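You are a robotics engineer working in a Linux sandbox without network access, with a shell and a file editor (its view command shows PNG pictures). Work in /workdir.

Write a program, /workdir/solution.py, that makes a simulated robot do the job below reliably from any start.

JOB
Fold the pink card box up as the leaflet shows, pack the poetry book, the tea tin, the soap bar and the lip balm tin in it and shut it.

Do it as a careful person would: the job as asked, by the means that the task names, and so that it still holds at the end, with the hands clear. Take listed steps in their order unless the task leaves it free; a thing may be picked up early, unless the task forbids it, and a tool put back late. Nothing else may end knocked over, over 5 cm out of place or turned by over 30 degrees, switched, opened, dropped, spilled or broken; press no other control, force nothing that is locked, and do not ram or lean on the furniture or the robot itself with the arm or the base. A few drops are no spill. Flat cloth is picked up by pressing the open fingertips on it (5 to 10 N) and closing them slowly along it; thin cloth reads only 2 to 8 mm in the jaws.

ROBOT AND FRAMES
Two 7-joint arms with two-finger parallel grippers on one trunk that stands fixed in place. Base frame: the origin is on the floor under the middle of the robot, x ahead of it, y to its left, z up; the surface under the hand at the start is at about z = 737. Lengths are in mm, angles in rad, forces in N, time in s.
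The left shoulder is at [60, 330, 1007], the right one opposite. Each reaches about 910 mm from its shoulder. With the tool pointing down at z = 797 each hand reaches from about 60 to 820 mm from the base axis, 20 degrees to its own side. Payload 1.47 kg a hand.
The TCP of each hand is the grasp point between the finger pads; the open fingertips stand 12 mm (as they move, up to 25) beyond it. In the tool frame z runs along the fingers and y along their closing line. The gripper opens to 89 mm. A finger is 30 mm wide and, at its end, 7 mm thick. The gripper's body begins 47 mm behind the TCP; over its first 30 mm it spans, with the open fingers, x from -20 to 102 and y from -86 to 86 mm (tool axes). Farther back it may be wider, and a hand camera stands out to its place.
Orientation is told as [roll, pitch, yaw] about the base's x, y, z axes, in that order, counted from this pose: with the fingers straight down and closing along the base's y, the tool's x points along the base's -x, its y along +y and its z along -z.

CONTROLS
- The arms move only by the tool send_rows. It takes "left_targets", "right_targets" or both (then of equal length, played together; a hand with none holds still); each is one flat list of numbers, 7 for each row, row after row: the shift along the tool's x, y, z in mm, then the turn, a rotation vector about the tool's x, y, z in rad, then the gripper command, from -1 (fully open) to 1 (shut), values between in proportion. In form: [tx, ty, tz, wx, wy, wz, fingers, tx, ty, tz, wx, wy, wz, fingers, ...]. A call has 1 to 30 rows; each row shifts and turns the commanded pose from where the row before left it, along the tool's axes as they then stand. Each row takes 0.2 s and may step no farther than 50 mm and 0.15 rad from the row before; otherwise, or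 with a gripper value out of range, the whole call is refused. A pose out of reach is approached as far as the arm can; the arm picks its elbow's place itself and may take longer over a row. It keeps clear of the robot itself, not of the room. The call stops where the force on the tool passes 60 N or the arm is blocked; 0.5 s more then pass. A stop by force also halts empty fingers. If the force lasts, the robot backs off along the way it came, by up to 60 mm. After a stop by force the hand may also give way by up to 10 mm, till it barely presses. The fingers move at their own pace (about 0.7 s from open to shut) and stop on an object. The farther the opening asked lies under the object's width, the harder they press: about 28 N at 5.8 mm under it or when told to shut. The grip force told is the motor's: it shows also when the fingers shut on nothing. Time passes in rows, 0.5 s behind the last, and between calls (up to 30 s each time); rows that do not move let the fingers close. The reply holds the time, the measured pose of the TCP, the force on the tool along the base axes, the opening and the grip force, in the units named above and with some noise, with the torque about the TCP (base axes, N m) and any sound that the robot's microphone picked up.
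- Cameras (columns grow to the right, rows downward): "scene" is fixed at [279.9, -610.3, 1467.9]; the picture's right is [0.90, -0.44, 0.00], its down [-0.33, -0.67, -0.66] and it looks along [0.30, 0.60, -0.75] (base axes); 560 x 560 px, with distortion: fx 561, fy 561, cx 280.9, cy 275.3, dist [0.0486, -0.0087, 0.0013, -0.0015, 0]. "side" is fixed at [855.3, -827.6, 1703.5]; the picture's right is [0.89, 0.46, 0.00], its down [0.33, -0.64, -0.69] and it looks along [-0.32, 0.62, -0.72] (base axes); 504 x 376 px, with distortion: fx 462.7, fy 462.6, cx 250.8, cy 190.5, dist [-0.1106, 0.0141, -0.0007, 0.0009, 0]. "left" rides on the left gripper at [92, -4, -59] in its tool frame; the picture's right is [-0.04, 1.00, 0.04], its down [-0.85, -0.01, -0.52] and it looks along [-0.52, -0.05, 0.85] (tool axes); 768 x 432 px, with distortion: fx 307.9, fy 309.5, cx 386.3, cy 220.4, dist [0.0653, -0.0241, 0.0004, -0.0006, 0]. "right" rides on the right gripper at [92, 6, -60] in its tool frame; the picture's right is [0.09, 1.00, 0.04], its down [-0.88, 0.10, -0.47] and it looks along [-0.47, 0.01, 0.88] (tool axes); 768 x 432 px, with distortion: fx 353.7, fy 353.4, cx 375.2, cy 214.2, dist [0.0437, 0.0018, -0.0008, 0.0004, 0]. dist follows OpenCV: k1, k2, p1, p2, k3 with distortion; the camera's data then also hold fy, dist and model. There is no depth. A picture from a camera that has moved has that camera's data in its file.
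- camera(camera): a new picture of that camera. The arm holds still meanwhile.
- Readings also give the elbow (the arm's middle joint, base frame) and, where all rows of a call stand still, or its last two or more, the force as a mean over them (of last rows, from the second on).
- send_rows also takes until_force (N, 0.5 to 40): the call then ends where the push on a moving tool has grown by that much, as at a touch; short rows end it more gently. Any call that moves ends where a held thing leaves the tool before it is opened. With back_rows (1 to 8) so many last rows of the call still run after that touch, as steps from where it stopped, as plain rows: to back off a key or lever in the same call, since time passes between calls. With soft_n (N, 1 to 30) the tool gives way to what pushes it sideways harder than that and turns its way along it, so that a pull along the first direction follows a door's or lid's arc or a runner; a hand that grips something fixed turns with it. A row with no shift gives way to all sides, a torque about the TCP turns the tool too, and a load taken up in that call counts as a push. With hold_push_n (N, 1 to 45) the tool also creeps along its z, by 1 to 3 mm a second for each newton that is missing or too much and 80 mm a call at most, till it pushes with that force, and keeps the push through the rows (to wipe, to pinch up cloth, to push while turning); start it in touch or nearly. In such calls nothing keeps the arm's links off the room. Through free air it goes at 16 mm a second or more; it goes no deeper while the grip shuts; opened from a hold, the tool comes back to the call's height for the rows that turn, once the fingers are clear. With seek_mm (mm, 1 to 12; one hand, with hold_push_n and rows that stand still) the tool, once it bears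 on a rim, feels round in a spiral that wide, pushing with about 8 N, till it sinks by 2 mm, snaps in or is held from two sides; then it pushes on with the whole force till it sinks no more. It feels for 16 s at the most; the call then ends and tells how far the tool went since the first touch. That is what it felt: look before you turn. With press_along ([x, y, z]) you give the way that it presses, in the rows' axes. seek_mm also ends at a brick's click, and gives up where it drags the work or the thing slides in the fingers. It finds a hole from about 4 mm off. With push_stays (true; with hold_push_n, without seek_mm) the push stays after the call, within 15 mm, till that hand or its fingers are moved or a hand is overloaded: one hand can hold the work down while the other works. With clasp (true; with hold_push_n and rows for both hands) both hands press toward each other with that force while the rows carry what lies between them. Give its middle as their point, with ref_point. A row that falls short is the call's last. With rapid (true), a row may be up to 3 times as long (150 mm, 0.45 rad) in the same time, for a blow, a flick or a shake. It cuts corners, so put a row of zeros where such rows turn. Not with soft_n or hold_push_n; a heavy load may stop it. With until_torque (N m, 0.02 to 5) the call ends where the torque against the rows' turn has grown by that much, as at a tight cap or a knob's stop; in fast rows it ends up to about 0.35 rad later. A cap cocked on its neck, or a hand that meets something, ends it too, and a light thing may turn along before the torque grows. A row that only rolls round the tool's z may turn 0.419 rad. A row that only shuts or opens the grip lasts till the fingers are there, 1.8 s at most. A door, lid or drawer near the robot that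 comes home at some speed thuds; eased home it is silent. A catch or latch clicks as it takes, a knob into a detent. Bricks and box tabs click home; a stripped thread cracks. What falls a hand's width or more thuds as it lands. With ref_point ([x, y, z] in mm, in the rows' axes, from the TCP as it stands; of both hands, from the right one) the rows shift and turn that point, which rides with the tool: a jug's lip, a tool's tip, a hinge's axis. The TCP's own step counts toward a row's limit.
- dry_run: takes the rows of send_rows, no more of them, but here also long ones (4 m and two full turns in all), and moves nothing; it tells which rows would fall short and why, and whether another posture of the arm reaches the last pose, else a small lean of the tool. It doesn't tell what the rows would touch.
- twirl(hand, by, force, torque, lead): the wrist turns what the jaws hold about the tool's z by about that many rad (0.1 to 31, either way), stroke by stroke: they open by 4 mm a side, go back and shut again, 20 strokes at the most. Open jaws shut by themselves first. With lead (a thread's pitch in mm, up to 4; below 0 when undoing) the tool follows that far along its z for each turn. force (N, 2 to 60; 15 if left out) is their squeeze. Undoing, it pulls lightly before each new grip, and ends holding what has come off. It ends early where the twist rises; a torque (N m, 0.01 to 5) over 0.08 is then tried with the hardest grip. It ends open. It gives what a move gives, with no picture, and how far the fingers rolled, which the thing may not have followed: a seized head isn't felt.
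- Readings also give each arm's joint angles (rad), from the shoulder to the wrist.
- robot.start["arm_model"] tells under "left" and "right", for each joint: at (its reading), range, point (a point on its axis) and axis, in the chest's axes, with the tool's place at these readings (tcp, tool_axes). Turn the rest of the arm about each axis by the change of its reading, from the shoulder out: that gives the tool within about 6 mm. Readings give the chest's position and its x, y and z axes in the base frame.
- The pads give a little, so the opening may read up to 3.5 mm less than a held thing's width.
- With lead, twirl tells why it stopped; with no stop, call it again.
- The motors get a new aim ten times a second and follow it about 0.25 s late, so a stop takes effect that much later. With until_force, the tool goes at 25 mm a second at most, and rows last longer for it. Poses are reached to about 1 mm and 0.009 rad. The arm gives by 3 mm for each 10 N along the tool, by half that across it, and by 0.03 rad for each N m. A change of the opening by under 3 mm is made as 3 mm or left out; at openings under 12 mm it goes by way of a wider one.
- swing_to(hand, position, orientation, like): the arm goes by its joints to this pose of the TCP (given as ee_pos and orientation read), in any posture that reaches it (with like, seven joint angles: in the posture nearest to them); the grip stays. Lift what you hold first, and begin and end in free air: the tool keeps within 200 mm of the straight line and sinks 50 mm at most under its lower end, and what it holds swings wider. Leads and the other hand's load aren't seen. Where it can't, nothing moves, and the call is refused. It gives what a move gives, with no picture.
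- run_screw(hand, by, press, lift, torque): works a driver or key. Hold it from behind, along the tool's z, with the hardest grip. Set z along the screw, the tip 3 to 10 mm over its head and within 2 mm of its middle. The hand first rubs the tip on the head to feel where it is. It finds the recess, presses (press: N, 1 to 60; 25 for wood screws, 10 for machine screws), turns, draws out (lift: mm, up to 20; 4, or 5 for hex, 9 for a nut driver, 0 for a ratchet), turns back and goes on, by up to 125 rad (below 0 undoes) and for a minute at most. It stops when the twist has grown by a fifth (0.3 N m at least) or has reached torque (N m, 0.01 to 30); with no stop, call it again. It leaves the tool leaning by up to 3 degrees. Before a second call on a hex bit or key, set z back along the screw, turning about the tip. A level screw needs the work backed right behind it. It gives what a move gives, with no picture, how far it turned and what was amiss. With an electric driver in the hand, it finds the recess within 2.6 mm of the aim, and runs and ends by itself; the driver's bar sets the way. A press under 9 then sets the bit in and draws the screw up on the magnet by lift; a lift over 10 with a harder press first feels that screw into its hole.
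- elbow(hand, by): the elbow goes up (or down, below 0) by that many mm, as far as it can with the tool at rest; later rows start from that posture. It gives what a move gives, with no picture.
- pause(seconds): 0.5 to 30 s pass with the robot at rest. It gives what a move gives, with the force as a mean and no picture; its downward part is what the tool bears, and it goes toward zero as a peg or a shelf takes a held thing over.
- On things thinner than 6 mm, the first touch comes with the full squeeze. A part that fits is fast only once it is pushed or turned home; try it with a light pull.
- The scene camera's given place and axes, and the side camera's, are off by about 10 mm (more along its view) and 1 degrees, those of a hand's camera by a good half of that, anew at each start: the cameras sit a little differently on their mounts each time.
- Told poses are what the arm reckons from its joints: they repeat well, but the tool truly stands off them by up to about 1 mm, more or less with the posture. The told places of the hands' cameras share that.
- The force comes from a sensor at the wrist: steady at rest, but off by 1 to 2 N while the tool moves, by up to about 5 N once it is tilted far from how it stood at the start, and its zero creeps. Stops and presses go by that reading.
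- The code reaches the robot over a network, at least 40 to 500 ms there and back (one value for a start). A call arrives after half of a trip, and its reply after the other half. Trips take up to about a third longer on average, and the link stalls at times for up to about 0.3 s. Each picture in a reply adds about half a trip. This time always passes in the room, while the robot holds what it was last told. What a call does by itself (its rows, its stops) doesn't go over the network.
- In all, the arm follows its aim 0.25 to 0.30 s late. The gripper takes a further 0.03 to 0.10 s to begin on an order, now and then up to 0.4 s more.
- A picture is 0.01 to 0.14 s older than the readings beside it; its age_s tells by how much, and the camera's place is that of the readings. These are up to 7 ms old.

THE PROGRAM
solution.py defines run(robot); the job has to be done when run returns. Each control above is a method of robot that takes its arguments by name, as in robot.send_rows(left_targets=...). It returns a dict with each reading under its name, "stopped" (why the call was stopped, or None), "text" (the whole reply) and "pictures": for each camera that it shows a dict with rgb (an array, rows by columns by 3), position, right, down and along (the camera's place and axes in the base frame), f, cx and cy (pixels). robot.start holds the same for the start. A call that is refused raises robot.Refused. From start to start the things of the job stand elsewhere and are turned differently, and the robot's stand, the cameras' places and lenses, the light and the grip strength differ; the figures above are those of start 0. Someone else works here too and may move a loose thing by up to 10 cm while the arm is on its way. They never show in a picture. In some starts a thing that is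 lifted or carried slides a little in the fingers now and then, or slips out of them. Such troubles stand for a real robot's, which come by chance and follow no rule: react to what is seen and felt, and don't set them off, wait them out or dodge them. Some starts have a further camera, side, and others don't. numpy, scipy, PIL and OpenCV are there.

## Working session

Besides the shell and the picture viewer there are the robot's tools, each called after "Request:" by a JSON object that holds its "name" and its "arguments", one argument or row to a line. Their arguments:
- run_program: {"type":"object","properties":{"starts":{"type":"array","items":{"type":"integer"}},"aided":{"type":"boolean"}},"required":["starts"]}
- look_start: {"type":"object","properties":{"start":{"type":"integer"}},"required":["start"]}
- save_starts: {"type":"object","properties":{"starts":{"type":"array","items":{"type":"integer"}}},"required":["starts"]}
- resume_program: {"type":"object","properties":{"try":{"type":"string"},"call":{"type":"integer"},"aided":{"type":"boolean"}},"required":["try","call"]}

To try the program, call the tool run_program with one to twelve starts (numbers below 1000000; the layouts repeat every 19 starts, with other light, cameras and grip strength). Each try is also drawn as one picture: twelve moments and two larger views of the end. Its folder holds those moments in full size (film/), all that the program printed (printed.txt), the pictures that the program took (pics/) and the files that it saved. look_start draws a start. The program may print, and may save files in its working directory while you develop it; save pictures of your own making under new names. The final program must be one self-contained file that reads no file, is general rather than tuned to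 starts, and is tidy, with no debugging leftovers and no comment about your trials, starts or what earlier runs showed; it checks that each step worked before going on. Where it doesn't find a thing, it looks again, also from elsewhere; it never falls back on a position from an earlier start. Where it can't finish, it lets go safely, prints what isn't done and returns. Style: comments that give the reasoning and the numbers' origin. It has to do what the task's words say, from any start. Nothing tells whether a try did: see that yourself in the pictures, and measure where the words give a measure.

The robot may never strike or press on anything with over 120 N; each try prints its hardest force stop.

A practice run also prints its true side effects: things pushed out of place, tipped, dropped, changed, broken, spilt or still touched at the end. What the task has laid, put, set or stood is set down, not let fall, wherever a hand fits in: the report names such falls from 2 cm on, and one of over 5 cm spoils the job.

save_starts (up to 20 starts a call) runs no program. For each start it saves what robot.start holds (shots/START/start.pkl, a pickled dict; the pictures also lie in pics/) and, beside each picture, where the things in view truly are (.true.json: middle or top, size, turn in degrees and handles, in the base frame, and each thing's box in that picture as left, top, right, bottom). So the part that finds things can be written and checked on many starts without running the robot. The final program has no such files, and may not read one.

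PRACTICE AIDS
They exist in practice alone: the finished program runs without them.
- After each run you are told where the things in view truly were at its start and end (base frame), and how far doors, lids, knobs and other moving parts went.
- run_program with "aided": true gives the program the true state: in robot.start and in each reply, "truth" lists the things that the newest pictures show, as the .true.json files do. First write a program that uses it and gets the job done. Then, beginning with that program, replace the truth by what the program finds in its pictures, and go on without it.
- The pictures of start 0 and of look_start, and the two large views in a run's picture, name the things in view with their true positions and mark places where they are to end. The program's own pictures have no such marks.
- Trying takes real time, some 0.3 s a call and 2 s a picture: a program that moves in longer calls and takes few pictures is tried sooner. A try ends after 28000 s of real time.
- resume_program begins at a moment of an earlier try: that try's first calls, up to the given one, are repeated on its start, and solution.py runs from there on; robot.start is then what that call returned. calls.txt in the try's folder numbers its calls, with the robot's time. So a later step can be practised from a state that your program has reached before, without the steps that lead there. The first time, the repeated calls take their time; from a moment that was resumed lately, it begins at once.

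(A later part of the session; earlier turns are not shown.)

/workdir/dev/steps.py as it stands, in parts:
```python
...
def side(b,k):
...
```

```bash
cd /workdir && cat runs/012_start14/printed.txt | head; cat runs/011_start9/printed.txt | head -5; ls runs/002_start0 runs/003_start0 runs/004_start0 runs/011_start9; python -c "
import json,glob
d=json.load(open(glob.glob('shots/14/pics/*side.true.json')[0]))
for t in d['things']:
    if 'pink' in t['name']: t.pop('box',0); print(t)" | cut -c1-420 | tail -14; python -c "
import pickle
d=pickle.load(open('shots/14/start.pkl','rb')); print(d.keys()); print(d['arm_model']['left'])"
```

```text
runs/002_start0:
a1.pkl
a1.png
a2.pkl
a2.png
a5.pkl
a5.png
a6.pkl
a6.png
b0.pkl
b0.png
b1.pkl
b1.png
b2.pkl
b2.png
b3.pkl
b3.png
calls.txt
film
film.png
pics
printed.txt
solution.py

runs/003_start0:
calls.txt
film
film.png
g0.pkl
g0.png
g1.pkl
g1.png
g2.pkl
g2.png
g3.pkl
g3.png
g4.pkl
g4.png
g5.pkl
g5.png
g6.pkl
g6.png
g7.pkl
g7.png
pics
printed.txt
solution.py

runs/004_start0:
a.pkl
a.png
calls.txt
film
film.png
log.txt
pics
printed.txt
solution.py

runs/011_start9:
calls.txt
film
film.png
log.txt
pics
printed.txt
solution.py
{'name': 'pink card box', 'centre': [434.0, 17.0, 733.0], 'size': [213.0, 108.0, 3.0], 'yaw': -95.0, 'tilt': 0, 'foot_top_z': [732.0, 735.0]}
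{'name': 'pink card box inside', 'top': [435.0, 17.0, 735.0], 'size': [186.0, 71.0], 'yaw': -95.0}
{'name': 'pink card box right back ear', 'centre': [497.0, -117.0, 733.0], 'handles': [[515.0, -114.0, 733.0]], 'moves': 'turns', 'axis': [-0.09, -1.0, 0.0], 'pivot': [473.0, -115.0, 733.0], 'now': 0.0, 'shut_open': [90.0, 0.0]}
{'name': 'pink card box right lid wing', 'centre': [571.0, -113.0, 733.0], 'handles': [[580.0, -125.0, 733.0]], 'moves': 'turns', 'axis': [-1.0, 0.09, 0.0], 'pivot': [570.0, -97.0, 733.0], 'now': 0.0, 'shut_open': [90.0, 0.0]}
{'name': 'pink card box right side', 'centre': [422.0, -110.0, 733.0], 'moves': 'turns', 'axis': [-1.0, 0.09, 0.0], 'pivot': [424.0, -89.0, 733.0], 'now': 0.0, 'shut_open': [90.0, 0.0]}
{'name': 'pink card box left side', 'centre': [445.0, 145.0, 733.0], 'moves': 'turns', 'axis': [1.0, -0.09, 0.0], 'pivot': [443.0, 124.0, 733.0], 'now': 0.0, 'shut_open': [90.0, 0.0]}
{'name': 'pink card box left back ear', 'centre': [520.0, 138.0, 733.0], 'handles': [[537.0, 128.0, 733.0]], 'moves': 'turns', 'axis': [-0.09, -1.0, 0.0], 'pivot': [496.0, 141.0, 733.0], 'now': 0.0, 'shut_open': [90.0, 0.0]}
{'name': 'pink card box left front ear', 'centre': [368.0, 152.0, 733.0], 'handles': [[346.0, 145.0, 733.0]], 'moves': 'turns', 'axis': [0.09, 1.0, 0.0], 'pivot': [395.0, 150.0, 733.0], 'now': -0.0, 'shut_open': [90.0, 0.0]}
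{'name': 'pink card box right front ear', 'centre': [345.0, -103.0, 733.0], 'handles': [[324.0, -97.0, 733.0]], 'moves': 'turns', 'axis': [0.09, 1.0, 0.0], 'pivot': [372.0, -106.0, 733.0], 'now': -0.0, 'shut_open': [90.0, 0.0]}
{'name': 'pink card box left lid wing', 'centre': [592.0, 121.0, 733.0], 'handles': [[603.0, 132.0, 733.0]], 'moves': 'turns', 'axis': [1.0, -0.09, 0.0], 'pivot': [589.0, 106.0, 733.0], 'now': 0.0, 'shut_open': [90.0, 0.0]}
dict_keys(['stopped', 'text', 'time', 'left_ee_pos', 'left_orientation', 'left_ft_force', 'left_wrist_torque', 'left_width', 'left_grasp_force', 'left_joint angles', 'left_elbow', 'right_ee_pos', 'right_orientation', 'right_ft_force', 'right_wrist_torque', 'right_width', 'right_grasp_force', 'right_joint angles', 'right_elbow', 'chest position', 'chest axes', 'pictures', 'arm_model'])
{'at': [1.59663, -0.67265, -1.14162, 2.12703, -0.61505, 1.37706, -2.45009], 'range': [[-3.05433, 3.05433], [-2.02458, 2.05949], [-3.05433, 3.05433], [-0.05236, 3.15905], [-3.05433, 3.05433], [-1.65806, 3.10669], [-3.05433, 3.05433]], 'point': [[60.0, 330.0, 0.0], [60.0, 330.0, 0.0], [64.7, 512.5, 229.2], [112.0, 494.2, 242.8], [408.9, 306.8, 238.8], [408.9, 306.8, 238.8], [467.5, 258.4, 141.8]], 'axis': [[0.0, 0.0, -1.0], [0.9997, -0.0257, 0.0], [-0.016, -0.6229, -0.7821], [0.4343, 0.7002, -0.5666], [-0.7564, 0.6251, 0.1928], [0.637, 0.7709, -0.0006], [0.0005, 0.0003, 1.0]], 'slides': [False, False, False, False, False, False, False], 'tcp': [467.4, 258.3, -8.0], 'tool_axes': [[-1.0, -0.001, 0.0005], [-0.001, 1.0, -0.0003], [-0.0005, -0.0003, -1.0]]}
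```

```bash
cd /workdir && python -c "
import json,glob
seen=set()
for f in glob.glob('shots/14/pics/*.true.json'):
  d=json.load(open(f))
  for t in d['things']:
    if 'pink' in t['name'] and t['name'] not in seen and not any(k in t['name'] for k in ('ear','side','wing')): seen.add(t['name']); t.pop('box',0); print(t)" | cut -c1-420; python -c "
import cv2,numpy as np
ims=[cv2.imread(f'runs/002_start0/{n}.png') for n in ('b0','b1','b2','b3')]
cv2.imwrite('/tmp/v.png',np.vstack([np.hstack(ims[:2]),np.hstack(ims[2:])]))"
```

```text
{'name': 'pink card box', 'centre': [434.0, 17.0, 733.0], 'size': [213.0, 108.0, 3.0], 'yaw': -95.0, 'tilt': 0, 'foot_top_z': [732.0, 735.0]}
```

View /tmp/v.png

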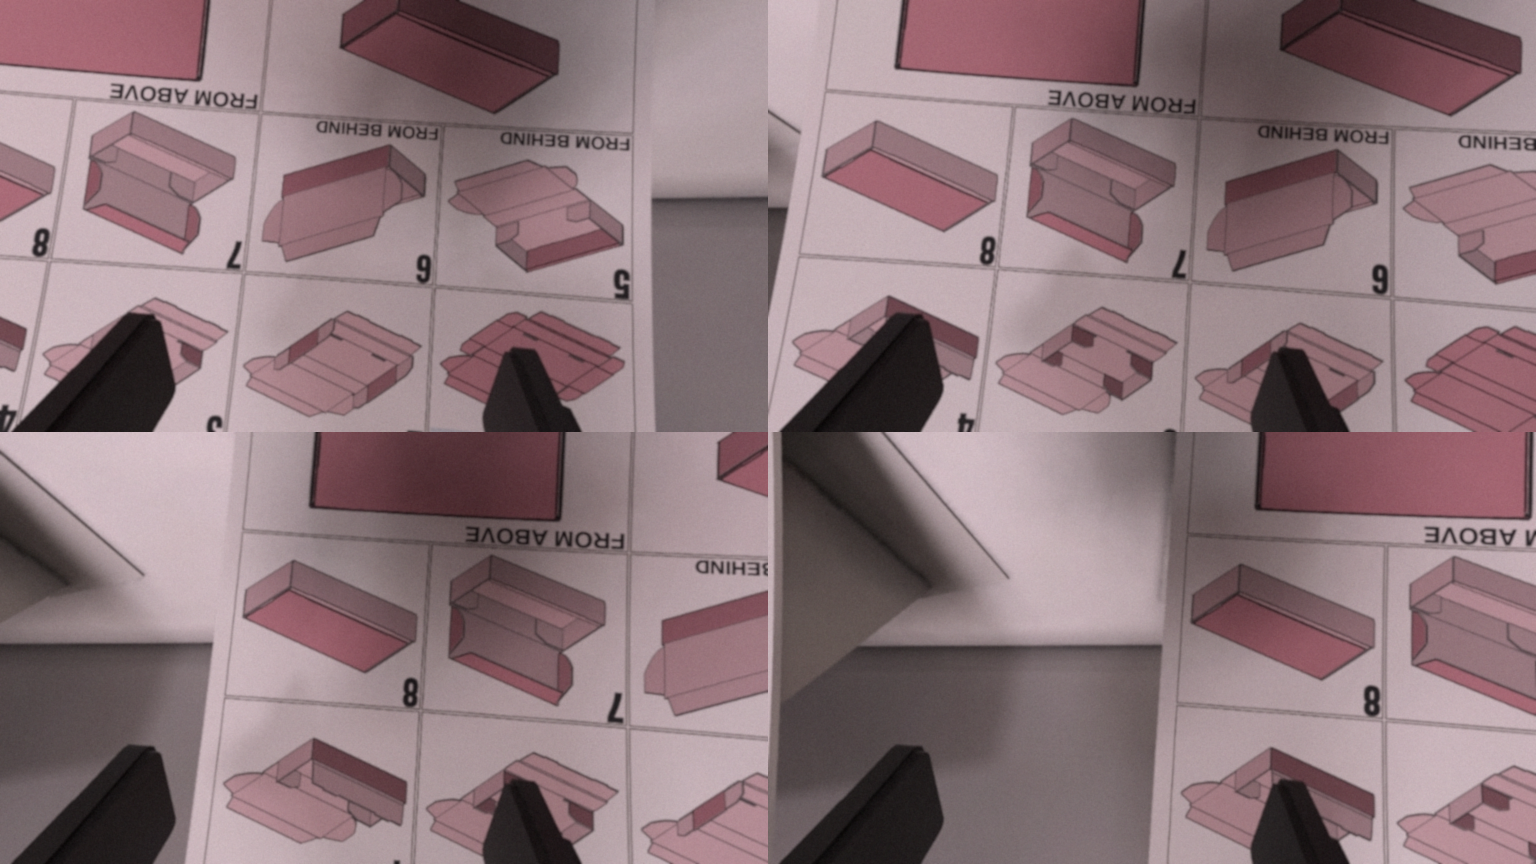

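```bash
cd /workdir && cat runs/010_start14/log.txt | cut -c1-170| head -30; sed -n '/^def run/,$p' runs/010_start14/solution.py; cat runs/010_start14/calls.txt | head -8; python -c "
import pickle
d=pickle.load(open('runs/013_start14/s.pkl','rb')); print(d.keys()); print(d['text'][:600])
for f in 'swh':
  for t in pickle.load(open(f'runs/013_start14/{f}.pkl','rb'))['truth']:
    if any(k in t['name'] for k in ('wall','box lid','flap')) and f=='w': t.pop('box');print(t)
"
```

```text
frame [440.  17. 732.] -95.12131651077861
[2] held 0 r tip[62.4 -0.4 43.6] F[ 2.5 -1.8  0.9] w60.4 RS=118 box[0.  0.  1.4] -95.0 0
[3] rel RS=64 box[0.  0.  1.4] -95.0 0
[4] held 0 r tip[61.5  0.5 44. ] F[2.8 1.2 0.7] w60.4 RS=119 box[0.  0.  1.4] -95.0 0
[5] rel RS=66 box[0.  0.  1.4] -95.0 0
[6] held 0 r tip[61.   0.4 43.7] F[ 3.  -0.2 -0.2] w60.4 RS=119 box[0.  0.  1.4] -95.0 0
[7] rel RS=67 box[0.  0.  1.4] -95.0 0
[8] held 0 r tip[61.5  0.7 44.1] F[ 2.7  1.  -0.4] w60.4 RS=118 box[0.  0.  1.4] -95.0 0
[9] rel RS=67 box[0.  0.  1.4] -95.0 0
[10] held 5 r tip[61.1  0.1 44.3] F[2.3 0.2 0. ] w60.4 RS=119 box[0.  0.  1.4] -95.0 0
[11] rel RS=70 box[0.  0.  1.4] -95.0 0
[12] held 10 r tip[61.2  0.2 43.9] F[ 2.  -0.3  0.4] w60.4 RS=119 box[0.  0.  1.4] -95.0 0
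[13] rel RS=70 box[0.  0.  1.4] -95.0 0
[14] held 30 r tip[60.7  0.3 44.1] F[2.2 0.4 0.2] w60.4 RS=120 box[0.  0.  1.4] -95.0 0
[15] rel RS=71 box[0.  0.  1.4] -95.0 0
[16] held 60 r tip[60.5  0.1 44.4] F[ 2.2 -0.3 -0.6] w60.4 RS=120 box[0.  0.  1.4] -95.0 0
[17] rel RS=71 box[0.  0.  1.4] -95.0 0
[18] held 0 r tip[60.4  0.3 44.6] F[ 2.6 -0.6 -1. ] w60.4 RS=120 box[0.  0.  1.4] -95.0 0
[19] rel RS=71 box[0.  0.  1.4] -95.0 0
[19] wait RS=71 box[0.  0.  1.4] -95.0 0
[19] wait RS=71 box[1.  0.1 1.4] -95.0 0
def run(robot):
    b=Bot(robot); b.pic('side','s'); b.frame(); P=b.P; b.O[2]=731.6
    k=1;wk='right'; W=60; phi=20
    F=lambda s,h: P([k*(106.5+s),0,h],90,(k*phi,0),W,(k,0))
    for T in (0,0,0,0,5,10,30,60,0):
        b.move(right=[F(*touch(x,43,phi)) for x in ((90,105,120) if b.n>1 else (120,))],step=8)
        for i in range(0,T,30): b.last=robot.pause(seconds=min(T,30)); b.note(b.last)
        b.show(f'held {T}',wk)
        b.move(right=[F(*touch(x,43,phi)) for x in (105,90,70,50)],step=8,hold=2); b.show('rel')
    for i in range(2): b.note(robot.pause(seconds=30)); b.show('wait')
1 6.2 s send_rows
2 7.4 s send_rows
3 9.7 s send_rows
4 11.7 s send_rows
5 13.3 s send_rows
6 14.7 s send_rows
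7 16.1 s send_rows
8 17.5 s send_rows
dict_keys(['stopped', 'text', 'taken', 'truth', 'pictures'])
takenTraceback (most recent call last):
  File "<string>", line 6, in <module>
    if any(k in t['name'] for k in ('wall','box lid','flap')) and f=='w': t.pop('box');print(t)
                                                                          ~~~~~^^^^^^^
KeyError: 'box'
```

```bash
cd /workdir && cat runs/008_start14/log.txt | cut -c1-130| head -50; sed -n '/^def run/,$p' runs/008_start14/solution.py; python -c "
import pickle
for t in pickle.load(open(f'runs/013_start14/w.pkl','rb'))['truth']:
    if any(k in t['name'] for k in ('wall','box lid','flap')) : t.pop('box',0);print(t)
"
```

```text
frame [434.  17. 732.] -95.097399737979
pad 8 60 1
  cmd 47.0 -0.7 at 46.9 0.6 0.7 [0.2 0.2 2.3] 60.0 0.0
  cmd 42.0 -0.7 at 42.6 0.5 0.7 [ 2.8  0.9 -0.1] 60.4 0.0
  cmd 39.5 -0.7 at 41.9 0.3 0.7 [5.1 0.8 0.7] 60.8 0.0
  cmd 39.5 0.8 at 41.8 0.1 1.4 [ 4.7  0.9 -0.2] 60.8 0.8
  cmd 39.5 1.8 at 41.7 0.2 2.7 [ 4.3  1.6 -0.6] 60.8 2.6
  cmd 39.5 2.8 at 41.6 0.1 3.5 [ 4.1  1.5 -0.8] 60.8 3.8
  cmd 39.4 3.8 at 41.4 0.3 4.4 [ 3.9  1.3 -1.1] 60.8 5.1
  cmd 39.2 5.8 at 41.4 0.3 5.9 [ 4.   0.4 -1. ] 60.8 6.7
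  cmd 38.7 8.8 at 40.7 0.3 8.7 [ 3.7  0.2 -1.6] 60.8 10.2
pad 15 50 1
  cmd 47.0 0.1 at 47.4 0.7 1.5 [-0.   0.1  0.1] 49.9 -0.0
  cmd 42.0 0.1 at 41.8 -0.1 2.1 [0.9 0.1 1.3] 49.9 -0.0
  cmd 39.5 0.1 at 41.0 0.4 2.2 [ 3.6 -1.3  5.5] 50.9 -0.0
  cmd 39.5 1.6 at 40.4 0.3 3.2 [1.7 0.3 2.9] 50.4 -0.0
  cmd 39.5 2.6 at 39.6 -0.0 3.4 [0.9 0.2 1.1] 49.9 -0.0
  cmd 39.5 3.6 at 39.5 -0.3 4.5 [ 0.3 -0.1 -0.3] 49.9 -0.0
  cmd 39.4 4.6 at 39.5 0.5 5.7 [ 0.4  0.5 -0.5] 49.9 -0.0
  cmd 39.2 6.6 at 39.4 0.1 7.3 [ 0.4  0.1 -0.4] 49.9 -0.0
  cmd 38.7 9.6 at 39.3 -0.3 10.8 [ 0.2 -0.1 -0.4] 49.9 -0.0
edge 0 0 1
  cmd 47.0 -1.5 at 47.4 0.5 0.1 [ 0.2 -0.2  0. ] 0.0 0.0
  cmd 42.0 -1.5 at 42.8 0.1 -0.1 [ 0.8  0.4 -0.1] 0.0 0.0
  cmd 39.5 -1.5 at 42.6 0.2 -0.1 [ 5.4 -0.2  1.8] 0.0 -0.0
  cmd 39.5 0.0 at 42.5 0.2 0.2 [ 5.1  0.5 -0.5] 0.0 0.3
  cmd 39.5 1.0 at 42.2 0.2 1.6 [ 4.9  0.3 -0.5] 0.0 1.9
  cmd 39.5 2.0 at 42.4 -0.0 2.8 [ 4.8  0.4 -0.9] 0.0 3.5
  cmd 39.4 3.0 at 42.1 0.0 4.0 [ 3.9  0.6 -1.2] 0.0 5.2
  cmd 39.2 5.0 at 41.8 0.3 5.1 [ 5.   0.6 -1.5] 0.0 6.5
  cmd 38.7 8.0 at 39.0 0.1 9.5 [ 0.5 -0.1 -0.6] 0.0 -0.0
edge 0 40 1
  cmd 47.0 -1.5 at 47.4 0.3 0.3 [-0.3  0.1  0.3] 40.0 -0.0
  cmd 42.0 -1.5 at 42.7 0.3 0.9 [ 0.  -0.1 -0.1] 40.0 -0.0
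  cmd 39.5 -1.5 at 42.4 0.2 1.0 [3.3 0.5 0.3] 40.0 -0.0
  cmd 39.5 0.0 at 42.4 0.5 1.2 [ 3.3 -0.  -0.3] 40.0 0.6
  cmd 39.5 1.0 at 42.5 -0.0 2.7 [ 3.5  1.1 -0.5] 40.0 2.5
  cmd 39.5 2.0 at 42.4 0.1 3.0 [ 3.7 -0.1 -0.7] 40.0 2.8
  cmd 39.4 3.0 at 42.3 0.3 3.6 [ 3.7 -0.2 -1.2] 40.0 3.7
  cmd 39.2 5.0 at 41.9 0.1 6.3 [ 3.1 -0.2 -1.5] 40.0 7.0
  cmd 38.7 8.0 at 39.8 0.1 10.4 [-0.1  0.2 -0.2] 40.0 0.4
back 0 0 1
  cmd 47.0 -1.5 at 47.8 -0.3 0.3 [ 0.1  0.2 -0.3] 0.0 0.4
  cmd 42.0 -1.5 at 43.2 -0.1 0.4 [ 0.3 -0.3 -0.4] 0.0 0.4
  cmd 39.5 -1.5 at 40.8 0.5 1.9 [ 2.5 -0.4  3.5] 0.0 -0.0
  cmd 39.5 0.0 at 40.7 0.5 2.4 [0.2 0.5 0.9] 0.0 -0.0
  cmd 39.5 1.0 at 40.8 0.3 2.5 [ 0.5  0.  -0.2] 0.0 -0.0
  cmd 39.5 2.0 at 40.7 0.2 4.0 [ 0.4  0.1 -0.6] 0.0 -0.0
  cmd 39.4 3.0 at 40.6 0.1 5.0 [ 0.2  0.1 -0.8] 0.0 -0.0
  cmd 39.2 5.0 at 40.5 0.2 6.7 [ 0.6  0.2 -0.7] 0.0 -0.0
def run(robot):
    b=Bot(robot); b.frame(); P=b.P; b.O[2]=731.6
    k=1; wk,ho='right','left'
    Ho=lambda h: P([-k*60,0,h],90,(-k*5,0))
    b.fly(left=Ho(100),right=P([150,0,100]))
    b.move(left=Ho(10)); b.move(left=Ho(-5),step=3,hold=2)
    tests=[('pad',8,60,1),('pad',15,50,1),('edge',0,0,1),('edge',0,40,1),('back',0,0,1),('edge',0,0,.3)]
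    for kind,phi,W,st in tests:
        if kind=='pad': F=lambda s,h: P([106.5+s,0,h],90,(phi,0),W,(k,0)); h0=6*sc(phi)[0]
        elif kind=='edge': F=lambda s,h: P([106.5+s,0,h],0,(phi,0),W,None,(-15,0,0)); h0=0
        else: F=lambda s,h: P([106.5+s,0,h],90,(phi,0),W,None,(0,-7,0)); h0=max(0,14*sc(phi)[0])
        b.fly(right=F(50,15)); log(kind,phi,W,st)
        def go(s,h,step):
            t=F(s,h); b.move(right=t,step=step,hold=2); p,R=b.meas('right'); e=b.B.T@(p-t[0])
            log(f"  cmd {s:.1f} {h:.1f} at {s+e[0]:.1f} {e[1]:.1f} {h+e[2]:.1f}",b.B.T@b.last['right_ft_force'],b.last['right_width'],b.T['right side']['now'])
        go(47,h0-1.5,4); go(42,h0-1.5,1); go(39.5,h0-1.5,1)
        for d in (0,1,2,3,5,8): go(39.5-d*d/80,h0+d,st)
        b.move(right=F(50,15),step=10)
{'name': 'pink card box back wall', 'centre': [519.0, 8.0, 733.0], 'moves': 'turns', 'axis': [-0.1, -1.0, 0.0], 'pivot': [498.0, 10.0, 733.0], 'now': 0.0, 'shut_open': [90.0, 0.0]}
{'name': 'pink card box front wall', 'centre': [369.0, 22.0, 733.0], 'moves': 'turns', 'axis': [0.1, 1.0, 0.0], 'pivot': [390.0, 20.0, 733.0], 'now': 0.0, 'shut_open': [90.0, 0.0]}
{'name': 'pink card box wall top', 'centre': [344.0, 25.0, 733.0], 'moves': 'turns', 'axis': [0.1, 1.0, 0.0], 'pivot': [347.0, 25.0, 733.0], 'now': -0.0, 'shut_open': [90.0, 0.0]}
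{'name': 'pink card box lid', 'centre': [590.0, 1.0, 733.0], 'moves': 'turns', 'axis': [-0.1, -1.0, 0.0], 'pivot': [541.0, 6.0, 733.0], 'now': -0.0, 'shut_open': [90.0, 0.0]}
```

```bash
cd /workdir
mkdir -p src && cat > src/10_motion.py <<'E'
# ----------------------------------------------------------------------------
# Geometry and motion
# ----------------------------------------------------------------------------

HANDS = ('left', 'right')
OPEN = 88.7                          # widest opening of a gripper
TOOL_DOWN = np.diag([-1., 1., -1.])  # the tool's axes at orientation [0, 0, 0]
WRIST_BACK = 247                     # wrist centre behind the TCP, from the arm model

Pose = namedtuple('Pose', 'pos rot width')


class Unfinished(Exception):
    """A step could not be made to work."""


def sind(deg):
    return np.sin(np.radians(deg))


def cosd(deg):
    return np.cos(np.radians(deg))


def wrap(deg, period=360):
    return (deg + period / 2) % period - period / 2


def unit(deg):
    return np.array([cosd(deg), sind(deg)])


def bearing(vec):
    return np.degrees(np.arctan2(vec[1], vec[0]))


def turn(vec_deg):
    return Rotation.from_rotvec(np.radians(vec_deg)).as_matrix()


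def tip_length(width):
    """Fingertips beyond the TCP: they swing on 55 mm links, 12 mm open to 25 mm shut."""
    return np.sqrt(55 ** 2 - (width / 2 - 8.9) ** 2) - 30.04


class Frame:
    """Axes (u, v, h) on the table top: u at `yaw` degrees, h upward."""

    def __init__(self, origin, yaw):
        self.origin = np.array(origin, float)
        self.yaw = float(wrap(yaw))
        self.axes = turn([0, 0, yaw])

    def base(self, local):
        return self.origin + np.asarray(local, float) @ self.axes.T

    def local(self, point):
        return (np.asarray(point, float) - self.origin) @ self.axes

    def pose(self, tip, heading=90, lean=(0, 0), width=0, pad=None):
        """The tool pose that puts the fingertips at `tip`.

        heading: where the hand's camera stands out to, in degrees from u.
        lean: degrees by which the hand's top leans toward u and toward v.
        pad: if given, `tip` means the inner edge of the finger on that side.
        """
        rot = turn([-lean[1], lean[0], 0]) @ turn([0, 0, heading - 180]) @ TOOL_DOWN
        side = 0 if pad is None else np.sign(rot[:2, 1] @ pad) * width / 2
        tcp = np.asarray(tip, float) - rot @ [0, side, tip_length(width)]
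        return Pose(self.base(tcp), self.axes @ rot, width)


class Arms:
    """Moves the hands through absolute poses.

    Rows are relative to the commanded pose, which is never told, so it is kept
    here and set from the readings after a stop and whenever a hand is free.
    """

    def __init__(self, robot):
        self.robot = robot
        self.reply = robot.start
        if 'left_ee_pos' not in self.reply: self.reply = robot.pause(seconds=.5)  #D
        self.aim = {hand: self.measured(hand) for hand in HANDS}

    def measured(self, hand):
        rot = Rotation.from_euler('xyz', self.reply[hand + '_orientation']).as_matrix()
        return Pose(np.array(self.reply[hand + '_ee_pos'], float), rot @ TOOL_DOWN,
                    self.reply[hand + '_width'])

    def tip(self, hand):
        pos, rot, width = self.measured(hand)
        return pos + rot[:, 2] * tip_length(width)

    def force(self, hand):
        return np.array(self.reply[hand + '_ft_force'], float)

    def resync(self, hand):
        self.aim[hand] = self.measured(hand)._replace(width=self.aim[hand].width)

    def miss(self, hand, pose):
        """How far the hand is from `pose`, in mm; a turn counts at a 100 mm radius."""
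        now = self.measured(hand)
        angle = Rotation.from_matrix(now.rot.T @ pose.rot).magnitude()
        return max(np.linalg.norm(now.pos - pose.pos), 100 * angle)

    def wait(self, seconds):
        self.reply = self.robot.pause(seconds=seconds)

    def _sample(self, paths, step, spin):
        """Cut the paths into rows, so that the hands reach their waypoints together."""
        paths = {hand: [path] if isinstance(path, Pose) else list(path)
                 for hand, path in paths.items()}
        chains = {hand: [self.aim[hand]] for hand in paths}
        for k in range(max(map(len, paths.values()))):
            legs, count = {}, 1
            for hand, path in paths.items():
                a, b = chains[hand][-1], path[min(k, len(path) - 1)]
                swing = Rotation.from_matrix(a.rot.T @ b.rot).as_rotvec(degrees=True)
                legs[hand] = a, b, swing
                count = max(count, np.linalg.norm(b.pos - a.pos) / step,
                            np.linalg.norm(swing) / spin)
            shares = np.linspace(0, 1, int(np.ceil(count)) + 1)[1:]
            for hand, (a, b, swing) in legs.items():
                chains[hand] += [Pose(a.pos + f * (b.pos - a.pos), a.rot @ turn(f * swing), b.width)
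                                 for f in shares]
        return {hand: chain[1:] for hand, chain in chains.items()}

    def _rows(self, hand, poses):
        rows, a = [], self.aim[hand]
        for b in poses:
            rows += [*(a.rot.T @ (b.pos - a.pos)),
                     *Rotation.from_matrix(a.rot.T @ b.rot).as_rotvec(),
                     1 - 2 * np.clip(b.width / OPEN, 0, 1)]
            a = b
        return [float(x) for x in rows]

    def move(self, paths, step=40, spin=7.5, settle=0, **options):
        """Go through {hand: poses} at `step` mm and `spin` degrees a row; False if stopped."""
        chains = {hand: chain + chain[-1:] * settle
                  for hand, chain in self._sample(paths, step, spin).items()}
        for first in range(0, len(next(iter(chains.values()))), 30):
            part = {hand: chain[first:first + 30] for hand, chain in chains.items()}
            targets = {hand + '_targets': self._rows(hand, poses) for hand, poses in part.items()}
            self.reply = self.robot.send_rows(**targets, **options)
            for hand, poses in part.items():
                self.aim[hand] = poses[-1]
            if self.reply['stopped']:
                for hand in HANDS:
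                    self.resync(hand)
                return False
            if 'out of reach' in self.reply['text']:
                for hand in part:
                    self.resync(hand)
                return False
        return True

    def _swing(self, hand, goal):
        """Waypoints to `goal` that roll the way round that joint 7 has room for."""
        pos, rot, _ = self.aim[hand]
        sign = 1 if hand == 'left' else -1
        axis = np.cross(rot[:, 2], goal.rot[:, 2])
        sine = max(np.linalg.norm(axis), 1e-9)
        tilt = axis / sine * np.degrees(np.arctan2(sine, rot[:, 2] @ goal.rot[:, 2]))
        roll = Rotation.from_matrix((turn(tilt) @ rot).T @ goal.rot).as_rotvec(degrees=True)[2]

        def azimuth(p, r):
            return bearing((p - WRIST_BACK * r[:, 2])[:2] - [60, 330 * sign])

        joint = (np.degrees(self.reply[hand + '_joint angles'][6])
                 - sign * (azimuth(goal.pos, goal.rot) - azimuth(pos, rot)))
        roll = min((roll, roll + 360, roll - 360), key=lambda a: abs(joint - sign * a))
        return [Pose(pos + f * (goal.pos - pos), turn(f * tilt) @ rot @ turn([0, 0, f * roll]),
                     goal.width) for f in (.25, .5, .75, 1)]

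    def fly(self, goals, step=40):
        """Go through free air to {hand: pose}; False if a hand does not get there."""
        for _ in range(3):
            self.move({hand: self._swing(hand, goal) if self.miss(hand, goal) > 100 else goal
                       for hand, goal in goals.items()}, step)
            goals = {hand: goal for hand, goal in goals.items() if self.miss(hand, goal) > 2}
            if not goals:
                return True
            dbg.log('  fly miss', {h: round(self.miss(h, g), 1) for h, g in goals.items()})  #D
            self.wait(.5)
            for hand in goals:
                self.resync(hand)
        return False


E
cat > src/00_head.py <<'E'
"""Fold the pink card box, pack the four gifts in it and shut it."""
from collections import namedtuple

import cv2
import numpy as np
from scipy.spatial.transform import Rotation

E
cat > dev/dbg.py <<'E'
import pickle
np.set_printoptions(precision=1,suppress=True,linewidth=200)
class Dbg:
    def __init__(s): s.f=open('log.txt','w'); s.n=0; s.T={}; s.all={}; s.t=0
    def log(s,*a): print(*a,file=s.f,flush=True)
    def note(s,r):
        s.T={t['name'].replace('pink card box ',''):t for t in r.get('truth',[])}; s.all.update(s.T); s.t=r.get('time',s.t)
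    def wrap(s,robot):
        d=s
        class W:
            start=robot.start; Refused=robot.Refused
            def __getattr__(w,name):
                def f(**k):
                    r=getattr(robot,name)(**k); d.n+=1; d.note(r)
                    if name not in('camera','dry_run'):
                        ex=[l for l in r['text'].split('\n') if not l.startswith(('left_','right_','time','chest','left joints','right joints','stops so far'))]
                        if ex: d.log(f'  [{d.n}] TEXT',' | '.join(ex)[:260])
                    return r
                return f
        s.note(robot.start); s.r=W(); return s.r
    def frame(s,z=None):
        t=s.all['pink card box']; a=t['yaw']
        if 'left side' in s.T and 'right side' in s.T:
            a=bearing(np.subtract(s.T['right side']['pivot'],s.T['left side']['pivot']))
        c=np.array(t['centre'][:2]); v=unit(a+90)
        if t['tilt']>10: c=c-v*54*(1-cosd(t['tilt']))
        return Frame([*c,z if z else t['foot_top_z'][0]],a)
    def show(s,job,tag,*hs):
        o=f'[{s.n}] {tag}'; b=job.box; A=job.arms
        for h in hs: o+=f" {h[0]} tip{b.local(A.tip(h))} F{A.force(h)@b.axes} w{A.reply[h+'_width']}"
        o+=' '+' '.join(f"{''.join(x[0] for x in n.split()).upper()}={t['now']:.0f}" for n,t in sorted(s.T.items()) if 'now' in t and abs(t['now'])>2.5 and abs(t['now']-getattr(s,'prev',{}).get(n,0))>1.5)
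        s.prev={**getattr(s,'prev',{}),**{n:t['now'] for n,t in s.T.items() if 'now' in t and abs(t['now']-getattr(s,'prev',{}).get(n,0))>1.5}}
        if 'pink card box' in s.T:
            t=s.T['pink card box']; o+=f" box{b.local(t['centre'])} {t['yaw']:.0f} {t['tilt']}"
        s.log(' '.join(o.split()))
    def state(s):
        s.log('STATE',' '.join(f"{''.join(x[0] for x in n.split()).upper()}={t['now']:.0f}" for n,t in sorted(s.all.items()) if 'now' in t))
    def pic(s,c,name=None):
        r=s.r.camera(camera=c)
        if name:
            pickle.dump(r,open(name+'.pkl','wb')); cv2.imwrite(name+'.png',r['pictures'][c]['rgb'][...,::-1])
        return r
dbg=Dbg()
E
cat > dev/build.sh <<'E'
#!/bin/bash
# usage: build.sh [experiment file]   (no argument: final, debug lines stripped)
cd /workdir
if [ -z "$1" ]; then cat src/*.py | grep -v '#D$' > solution.py
else cat src/*.py dev/dbg.py "$@" > solution.py; fi
python -c "import ast;ast.parse(open('/workdir/solution.py').read())"
E
chmod +x dev/build.sh
grep -rh "out of reach" runs/*/log.txt runs/*/printed.txt | cut -c1-400 | head -5
```

```text
  TEXT ['left hand out of reach, approached as far as the arm can: row 13 (row 13: joint 7 at its end (1 is at the shoulder); short by 5.0 mm and 0.105 rad)']
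  TEXT ['left hand out of reach, approached as far as the arm can: row 1 (row 1: joint 7 at its end (1 is at the shoulder); short by 17.0 mm and 0.087 rad)']
  TEXT ['left hand out of reach, approached as far as the arm can: row 3 (row 3: joint 7 at its end (1 is at the shoulder); short by 3.0 mm and 0.017 rad)']
  TEXT ['left hand out of reach, approached as far as the arm can: row 9 (row 9: joint 7 at its end (1 is at the shoulder); short by 4.0 mm and 0.035 rad)']
  TEXT ['left hand out of reach, approached as far as the arm can: row 2 (row 2: joint 7 at its end (1 is at the shoulder); short by 3.0 mm and 0.052 rad)']
```

```bash
cd /workdir && cat > dev/p1.py <<'E'
def other(h): return 'left' if h=='right' else 'right'
def touch(th,L,phi,d=7):
    s,c=sind(th),cosd(th); C=np.array([L*c+1.5*s,1.5+L*s-1.5*c])
    return C-d*np.array([sind(phi),cosd(phi)]) if th<90-phi else C-d*np.array([c,s])
class J:
    def __init__(s,robot,z=731.6):
        robot=dbg.wrap(robot); s.arms=Arms(robot); s.z=z; dbg.pic('side'); s.refr(); s.held={}
    def refr(s): s.box=dbg.frame(s.z)
    def show(s,t,*h): dbg.show(s,t,*h)
    def mv(s,paths,**k):
        for i in range(3):
            if s.arms.move(paths,**k): return True
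            if 'held thing' not in str(s.arms.reply['stopped']): s.show('STOP',*HANDS); raise Unfinished
            s.arms.move(s.held,step=4)
            (h,P),=paths.items(); P=[P] if isinstance(P,Pose) else P
            i=int(np.argmin([s.arms.miss(h,p) for p in P])); paths={h:P[i:]}
    def hold(s,h,uv,lean,cam=90,also={},deep=11):
        R=s.box.pose([0,0,0],cam,lean).rot; h0=3+15*abs(R[2,0])+7*abs(R[2,1])
        P=lambda z:s.box.pose([*uv,h0+z],cam,lean)
        assert s.arms.fly({h:P(75),**also}); s.mv({h:P(7)}); s.mv({h:P(-deep)},step=3,settle=1); s.held={h:P(-deep)}; s.show('hold',h); s.refr()
    def up(s,*hs,z=90):
        g={}
        for h in hs:
            m=s.arms.measured(h); g[h]=m._replace(pos=m.pos+[0,0,max(30,z-s.box.local(s.arms.tip(h))[2])]); s.held.pop(h,0)
        s.arms.fly(g)
    def lift(s,wk,hinge,out,L,push,cam,W=45,angles=((6,12),(20,28),(36,45))):
        n=unit(out); F=lambda r,h,phi=8: s.box.pose([*(hinge+r*n),h],cam,phi*n,W,n)
        assert s.arms.fly({wk:F(L+6,12)})
        s.mv({wk:F(L+6,-1)},step=3,settle=1); s.show('down',wk)
        r=L-push/1.3
        s.mv({wk:F(r,-1)},step=3,settle=1); s.show('in',wk)
        for A in angles:
            s.mv({wk:[F(r*cosd(a),1.5+(r+.4*(L-r))*sind(a)) for a in A]},step=4); s.show(f'up{A[-1]} r={r:.1f}',wk)
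            f=s.arms.force(wk)@s.box.axes; r+=np.clip((f[:2]@n*cosd(A[-1])+f[2]*sind(A[-1])-push)/1.5,-3,3)
        return F
    def side(s,k):
        wk='right' if k>0 else 'left'; ho=other(wk); b=s.box
        s.hold(ho,(-k*55,0),(-k*3,0),also={wk:b.pose([k*135,0,80],90,(k*8,0),45)})
        F=s.lift(wk,(k*106.5,0),90-90*k,43,9,90)
        s.mv({wk:[F(46,30,15),F(46,4,15)]},step=8); s.show('rel')
        s.mv({wk:[F(*touch(a,43,15,9),15) for a in (20,30,45,60,75,90,105,118,129)]},step=6); s.arms.wait(8); s.show('over',wk)
        s.mv({wk:[F(*touch(a,43,15,9),15) for a in (110,90,70)]+[F(20,60,15)]},step=10); s.show('rel')
        E=lambda x,v,h: s.box.pose([k*(106.5+x),v,h],90,(k*18,0))
        for e,r in ((-1,44),(1,39)):
            A=lambda a,h=12: E(3-r*sind(a)+(7 if a<=90 else 0),e*(51+15+r*cosd(a)),h)
            s.mv({wk:[E(40,e*(66+r),65),E(24,e*(66+r),12)]},step=20)
            s.mv({wk:[A(a) for a in (0,20,40,60,80,100,115,125)]},step=7); s.arms.wait(5); s.show('ear')
            s.mv({wk:[A(105),A(80,20),A(70,65)]},step=12); s.show('rel')
        s.up(ho,wk); s.refr()
    def front(s,k=1):
        wk='right' if k>0 else 'left'; ho=other(wk); cam=90-90*k
        s.hold(ho,(-k*45,12),(-k*15,18),also={wk:s.box.pose([k*22,-130,80],cam,(0,-8),45)})
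        F=s.lift(wk,(k*22,-54.2),270,91.8,8,cam,angles=((3,6),(12,18),(25,32,40)))
        s.mv({wk:[F(85,62,15),F(100,30,15),F(100,5,15)]},step=12); s.show('rel')
        s.mv({wk:[F(*touch(a,91,15,12),15) for a in (10,20,30,45,60)]},step=8); s.show(60,wk)
        s.mv({wk:[F(*touch(a,91,15,12),15) for a in (75,90)]},step=8); s.show(90,wk)
    def roll(s,k=1):
        wk='right' if k>0 else 'left'; cam=90-90*k
        def G(g,give=3):
            lean=np.interp(g,[0,110,170],[-15,-15,8]); d=np.array([sind(g),cosd(g)]); n=np.array([-cosd(g),sind(g)])
            P=np.array([-54.2,44.3])+7*np.array([sind(min(g,90)),cosd(min(g,90))])
            prof=np.array([(7,0),(-7,0),(13,7),(-13,7)])@np.array([[cosd(lean),-sind(lean)],[sind(lean),cosd(lean)]])
            t=P+np.interp(g,[0,90,180],[27,31,36])*d+(1.5+max(-prof@n)-give)*n
            return s.box.pose([k*22,*t],cam,(0,lean))
        for g in range(0,181,20):
            s.mv({wk:[G(max(g-10,0)),G(g)]},step=4,settle=1); s.show(f'g{g}',wk)
        for x in (6,9,12,15):
            s.mv({wk:G(180,x)},step=3,settle=1); s.show(f'give{x}',wk)
        dbg.pic(other(wk),'h'); dbg.pic('side','s')
        s.mv({wk:G(180,-12)},step=5,settle=1); s.show('rel',wk)
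E
cat > dev/e2.py <<'E'
def run(robot):
    j=J(robot); j.side(1); j.side(-1); j.front(); j.roll(); dbg.state()
E
dev/build.sh dev/p1.py dev/e2.py
```

```text
(no output)
```

Request:
{"name": "run_program", "arguments": {
  "starts": [14],
  "aided": true
}}

```text
start 14: the program ran to its end; ended at 179 s after 74 calls; force stops 0; side effects: reader box is still touched; picture: runs/014_start14/film.png
truly, at the start (base frame, mm): pink card box middle [434.0, 17.0, 733.0], turned -95.0 degrees; poetry book middle [488.0, -271.0, 740.0], turned -93.0 degrees; pink card box inside top [435.0, 17.0, 735.0], turned -95.0 degrees; tea tin middle [659.0, 208.0, 740.0], turned 95.0 degrees; soap bar middle [429.0, 266.0, 740.0], turned -145.0 degrees; lip balm tin middle [322.0, -209.0, 740.0], turned -20.0 degrees; pink card box right back ear middle [497.0, -117.0, 733.0], turned to 0.0 degrees (shut 90.0, open 0.0); pink card box right lid wing middle [571.0, -113.0, 733.0], turned to 0.0 degrees (shut 90.0, open 0.0); small bulb middle [466.0, -440.0, 756.0], turned -142.0 degrees; pink card box right side middle [422.0, -110.0, 733.0], turned to 0.0 degrees (shut 90.0, open 0.0); pink card box left side middle [445.0, 145.0, 733.0], turned to 0.0 degrees (shut 90.0, open 0.0); pink card box left back ear middle [520.0, 138.0, 733.0], turned to 0.0 degrees (shut 90.0, open 0.0); pink card box left front ear middle [368.0, 152.0, 733.0], turned to -0.0 degrees (shut 90.0, open 0.0); battery middle [493.0, -475.0, 749.0], turned -142.0 degrees; pink card box right front ear middle [345.0, -103.0, 733.0], turned to -0.0 degrees (shut 90.0, open 0.0); pink card box left lid wing middle [592.0, 121.0, 733.0], turned to 0.0 degrees (shut 90.0,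 open 0.0)
truly, at the end (base frame, mm): pink card box middle [443.0, 15.0, 733.0], turned -94.0 degrees; poetry book middle [488.0, -271.0, 740.0], turned -93.0 degrees; pink card box inside top [445.0, 15.0, 735.0], turned -94.0 degrees; tea tin middle [659.0, 208.0, 740.0], turned 95.0 degrees; soap bar middle [429.0, 266.0, 740.0], turned -145.0 degrees; lip balm tin middle [322.0, -209.0, 740.0], turned -20.0 degrees; pink card box left back ear middle [505.0, 104.0, 762.0], turned to 79.2 degrees (shut 90.0, open 0.0); pink card box front wall middle [368.0, 21.0, 733.0], turned to 0.2 degrees (shut 90.0, open 0.0); pink card box left side middle [452.0, 130.0, 753.0], turned to 66.2 degrees (shut 90.0, open 0.0); pink card box right front ear middle [380.0, -69.0, 762.0], turned to 77.2 degrees (shut 90.0, open 0.0); pink card box back wall middle [519.0, 9.0, 733.0], turned to 0.0 degrees (shut 90.0, open 0.0); pink card box left front ear middle [394.0, 110.0, 763.0], turned to 77.5 degrees (shut 90.0, open 0.0); pink card box wall top middle [343.0, 23.0, 733.0], turned to -0.3 degrees (shut 90.0, open 0.0); pink card box right side middle [435.0, -98.0, 754.0], turned to 71.3 degrees (shut 90.0, open 0.0); pink card box right back ear middle [492.0, -80.0, 761.0], turned to 79.3 degrees (shut 90.0, open 0.0); pink card box inner wall middle [319.0, 24.0, 733.0], turned to -0.0 degrees (shut 90.0, open 0.0)
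truly, parts that move: pink card box right back ear turns from 90 (shut) to 0 (open) degrees: 0 at the start, 0 to 136.6 on the way, 79.3 at the end; pink card box right lid wing turns from 90 (shut) to 0 (open) degrees: 0 at the start, 0 to 0 on the way, -0 at the end; pink card box right side turns from 90 (shut) to 0 (open) degrees: 0 at the start, 0 to 124.5 on the way, 71.3 at the end; pink card box left side turns from 90 (shut) to 0 (open) degrees: 0 at the start, 0 to 124.1 on the way, 66.2 at the end; pink card box left back ear turns from 90 (shut) to 0 (open) degrees: 0 at the start, 0 to 137.5 on the way, 79.2 at the end; pink card box left front ear turns from 90 (shut) to 0 (open) degrees: -0 at the start, -0 to 134.2 on the way, 77.5 at the end; pink card box right front ear turns from 90 (shut) to 0 (open) degrees: -0 at the start, -0 to 134.1 on the way, 77.2 at the end; pink card box left lid wing turns from 90 (shut) to 0 (open) degrees: 0 at the start, 0 to 0 on the way, 0 at the end
```

```bash
cd /workdir; cat runs/014_start14/log.txt | head -48
```

```text
[4] hold l tip[-53.3 2.8 2.8] F[-1.2 -4.2 23.5] w0.0 box[0.7 3.1 1.4] -95 0
[6] down r tip[134. -0.4 3.8] F[ 1.5 -0.9 4.7] w44.9 box[0. 0. 1.4] -95 0
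[7] in r tip[125.6 1. 3.6] F[9.4 0.4 6.5] w46.4 box[0. 0. 1.4] -95 0
[8] up12 r=36.1 r tip[124.5 1.1 11. ] F[ 6.9 1. -0.8] w46.0 RS=10 box[-1.1 0.9 1.4] -95 0
[9] up28 r=34.5 r tip[120.3 0.8 20.6] F[8.8 0.5 0.4] w46.4 RS=24 box[-2.1 0.8 1.4] -96 0
[10] up45 r=33.8 r tip[113.7 0.9 30.6] F[8.5 0.5 3.5] w46.4 RS=40 box[-2.1 0.8 1.4] -95 0
[11] rel RS=15 box[-1.1 0.9 1.4] -95 0
[13] over r tip[65.2 0.1 35.5] F[1.4 0.2 2.5] w44.9 RS=124 box[-1.2 1.9 1.4] -95 0
[14] rel RS=73 box[-1.2 1.9 1.4] -95 0
[17] ear RFE=134 box[-1.2 1.9 1.4] -95 0
[18] rel RFE=77 box[-1.2 1.9 1.4] -95 0
[21] ear RBE=137 RS=71 box[-0.2 2. 1.4] -95 0
[22] rel RBE=79 box[-0.2 2. 1.4] -95 0
[26] hold r tip[53.3 2.5 2.4] F[ 0.9 -2.9 20.2] w0.0 box[-2.4 3.8 1.4] -96 0
[28] down l tip[-132.7 -0.3 4.1] F[-0.5 -2.6 5.5] w45.1 box[0. 0. 1.4] -96 0
[29] in l tip[-124.9 1. 4.2] F[-7.6 -0.8 5.5] w46.8 box[1. 0.1 1.4] -96 0
[30] up12 r=36.1 l tip[-123.3 0.9 11.5] F[-6.8 1.1 -1.2] w46.4 LS=10 box[2. 0.2 1.4] -95 0
[31] up28 r=34.4 l tip[-119.1 0.8 21.9] F[-7.9 0.3 -0.2] w46.4 LS=24 box[2. 0.2 1.4] -95 0
[32] up45 r=32.9 l tip[-112.5 1. 31. ] F[-9.3 -0.3 3.5] w46.8 LS=40 box[2.9 1.3 1.4] -95 0
[33] rel LS=15 box[1.9 1.2 1.4] -95 0
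[35] over l tip[-64.4 -0.1 35.2] F[-1.8 -0.9 1. ] w45.1 LS=124 box[1.9 1.2 1.4] -95 0
[36] rel LS=73 box[1.9 1.2 1.4] -95 0
[39] ear LFE=134 box[1.9 1.2 1.4] -95 0
[40] rel LFE=78 LS=68 box[1.9 1.2 1.4] -95 0
[43] ear LBE=137 LS=71 box[0.9 1.1 1.4] -95 0
[44] rel LBE=79 LS=66 box[0.9 1.1 1.4] -95 0
[48] hold l tip[-43. 13.3 6.6] F[-1.9 -4.2 18.7] w0.0 box[2.7 3.3 1.4] -95 0
[50] down r tip[ 22.8 -130.1 4.3] F[ 0.2 -0.6 3.9] w45.6 box[0. 0. 1.4] -95 0
[51] in r tip[ 21.5 -120.5 3.8] F[ 0.3 -5.9 5.8] w46.4 box[-0.1 1. 1.4] -95 0
[52] up6 r=85.6 r tip[ 22.7 -119.2 12.9] F[ 0.8 -3.1 -1.3] w46.0 FW=4 box[-0.2 2. 1.4] -95 0
[53] up18 r=82.6 r tip[ 23.1 -113.4 30.8] F[ 1.1 -3.2 -1.4] w46.0 FW=11 IW=6 WT=7 box[-0.3 3. 1.4] -95 0
[54] up40 r=79.6 r tip[ 22.2 -93.9 59.4] F[-0.5 0.1 -0.8] w45.1 box[-0.3 4. 1.4] -94 0
[55] rel box[-0.3 4. 1.4] -94 0
[56] 60 r tip[ 22.5 -77.2 74.4] F[-0.1 -0.2 -0.5] w45.1 box[-0.3 4. 1.4] -94 0
[57] 90 r tip[ 22.2 -35.2 86.7] F[ 0.1 -0.1 -0.3] w45.1 box[-0.3 4. 1.4] -94 0
[58] g0 r tip[ 22.4 -64.3 78.3] F[-0.2 -0.1 -0.8] w0.0 box[-0.3 4. 1.4] -94 0
[59] g20 r tip[ 22.4 -48.5 79.6] F[ 0.1 -0.2 -1.3] w0.0 box[-0.3 4. 1.4] -94 0
[60] g40 r tip[ 22.4 -34. 74.4] F[ 0.1 0. -0.4] w0.0 box[-0.3 4. 1.4] -94 0
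[61] g60 r tip[ 22.5 -23.3 63.7] F[-0.2 -0.1 -0.8] w0.0 box[-0.3 4. 1.4] -94 0
[62] g80 r tip[ 22.8 -18. 50.5] F[-0.4 -0.1 -1. ] w0.0 box[-0.3 4. 1.4] -94 0
[63] g100 r tip[ 22.3 -16.7 40.7] F[ 0. -0.3 -1. ] w0.0 box[-0.3 3. 1.4] -94 0
[64] g120 r tip[ 22.1 -17.9 31.3] F[ 0.1 -0.1 -0.9] w0.0 box[-0.3 3. 1.4] -94 0
[65] g140 r tip[ 22.7 -21.9 22.4] F[ 0.1 0. -0.7] w0.0 box[-0.3 3. 1.4] -94 0
[66] g160 r tip[ 22.5 -29.2 14.3] F[-0.1 0.1 -0.8] w0.0 box[-0.3 3. 1.4] -94 0
[67] g180 r tip[ 23.1 -37.3 8.7] F[-0.2 0.4 -0.6] w0.0 box[-0.3 3. 1.4] -94 0
[68] give6 r tip[ 21.9 -40.8 8.8] F[-0. 0.1 -0.4] w0.0 box[-0.3 3. 1.4] -94 0
[69] give9 r tip[ 22.9 -44.3 8.9] F[ 0. -0.1 -0.6] w0.0 box[-0.3 3. 1.4] -94 0
[70] give12 r tip[ 22.2 -46.7 8.9] F[-0.1 -0.2 -0.6] w0.0 box[-0.3 3. 1.4] -94 0
```

```bash
cd /workdir && cat > dev/e2.py <<'E'
def lift2(s,wk,hinge,out,L,push,cam,W,phi0,deep,angles):
    n=unit(out); F=lambda r,h,phi=phi0: s.box.pose([*(hinge+r*n),h],cam,phi*n,W,n)
    assert s.arms.fly({wk:F(L+6,12)}); f0=s.arms.force(wk)
    s.mv({wk:F(L+6,-1)},step=3)
    r=L-push/1.0
    s.mv({wk:[F(L,-deep),F(r,-deep)]},step=3,settle=1); s.show('in',wk)
    for a in angles:
        s.mv({wk:F(r*cosd(a),(r+.4*(L-r))*sind(a))},step=3,settle=1)
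        f=(s.arms.force(wk)-f0)@s.box.axes; fr=f[:2]@n*cosd(a)+f[2]*sind(a)
        s.show(f'a{a} r={r:.1f} in={f[:2]@n:.1f} up={-f[2]:.1f}')
        if fr<1.5: break
        r+=np.clip((fr-push)/1.0,-4,4)
    s.mv({wk:[F(L+5,r*sind(a)+5),F(L+8,15)]},step=10); s.show('rel'); s.refr()
    return fr>1.5
def run(robot):
    j=J(robot)
    j.hold('left',(-45,12),(-15,18),also={'right':j.box.pose([22,-130,80],0,(0,-8),45)},deep=15)
    for push in (4,6,9):
        if lift2(j,'right',(22,-54.2),270,91.8,push,0,88.7,2.3,4,(3,6,10,14,18,24,30,40)): break
E
dev/build.sh dev/p1.py dev/e2.py; sed -n 43,48p runs/014_start14/calls.txt
```

```text
43 127.8 s pause
44 130.1 s send_rows
45 131.3 s send_rows
46 134.3 s send_rows
47 135.4 s send_rows
48 137.5 s send_rows
```

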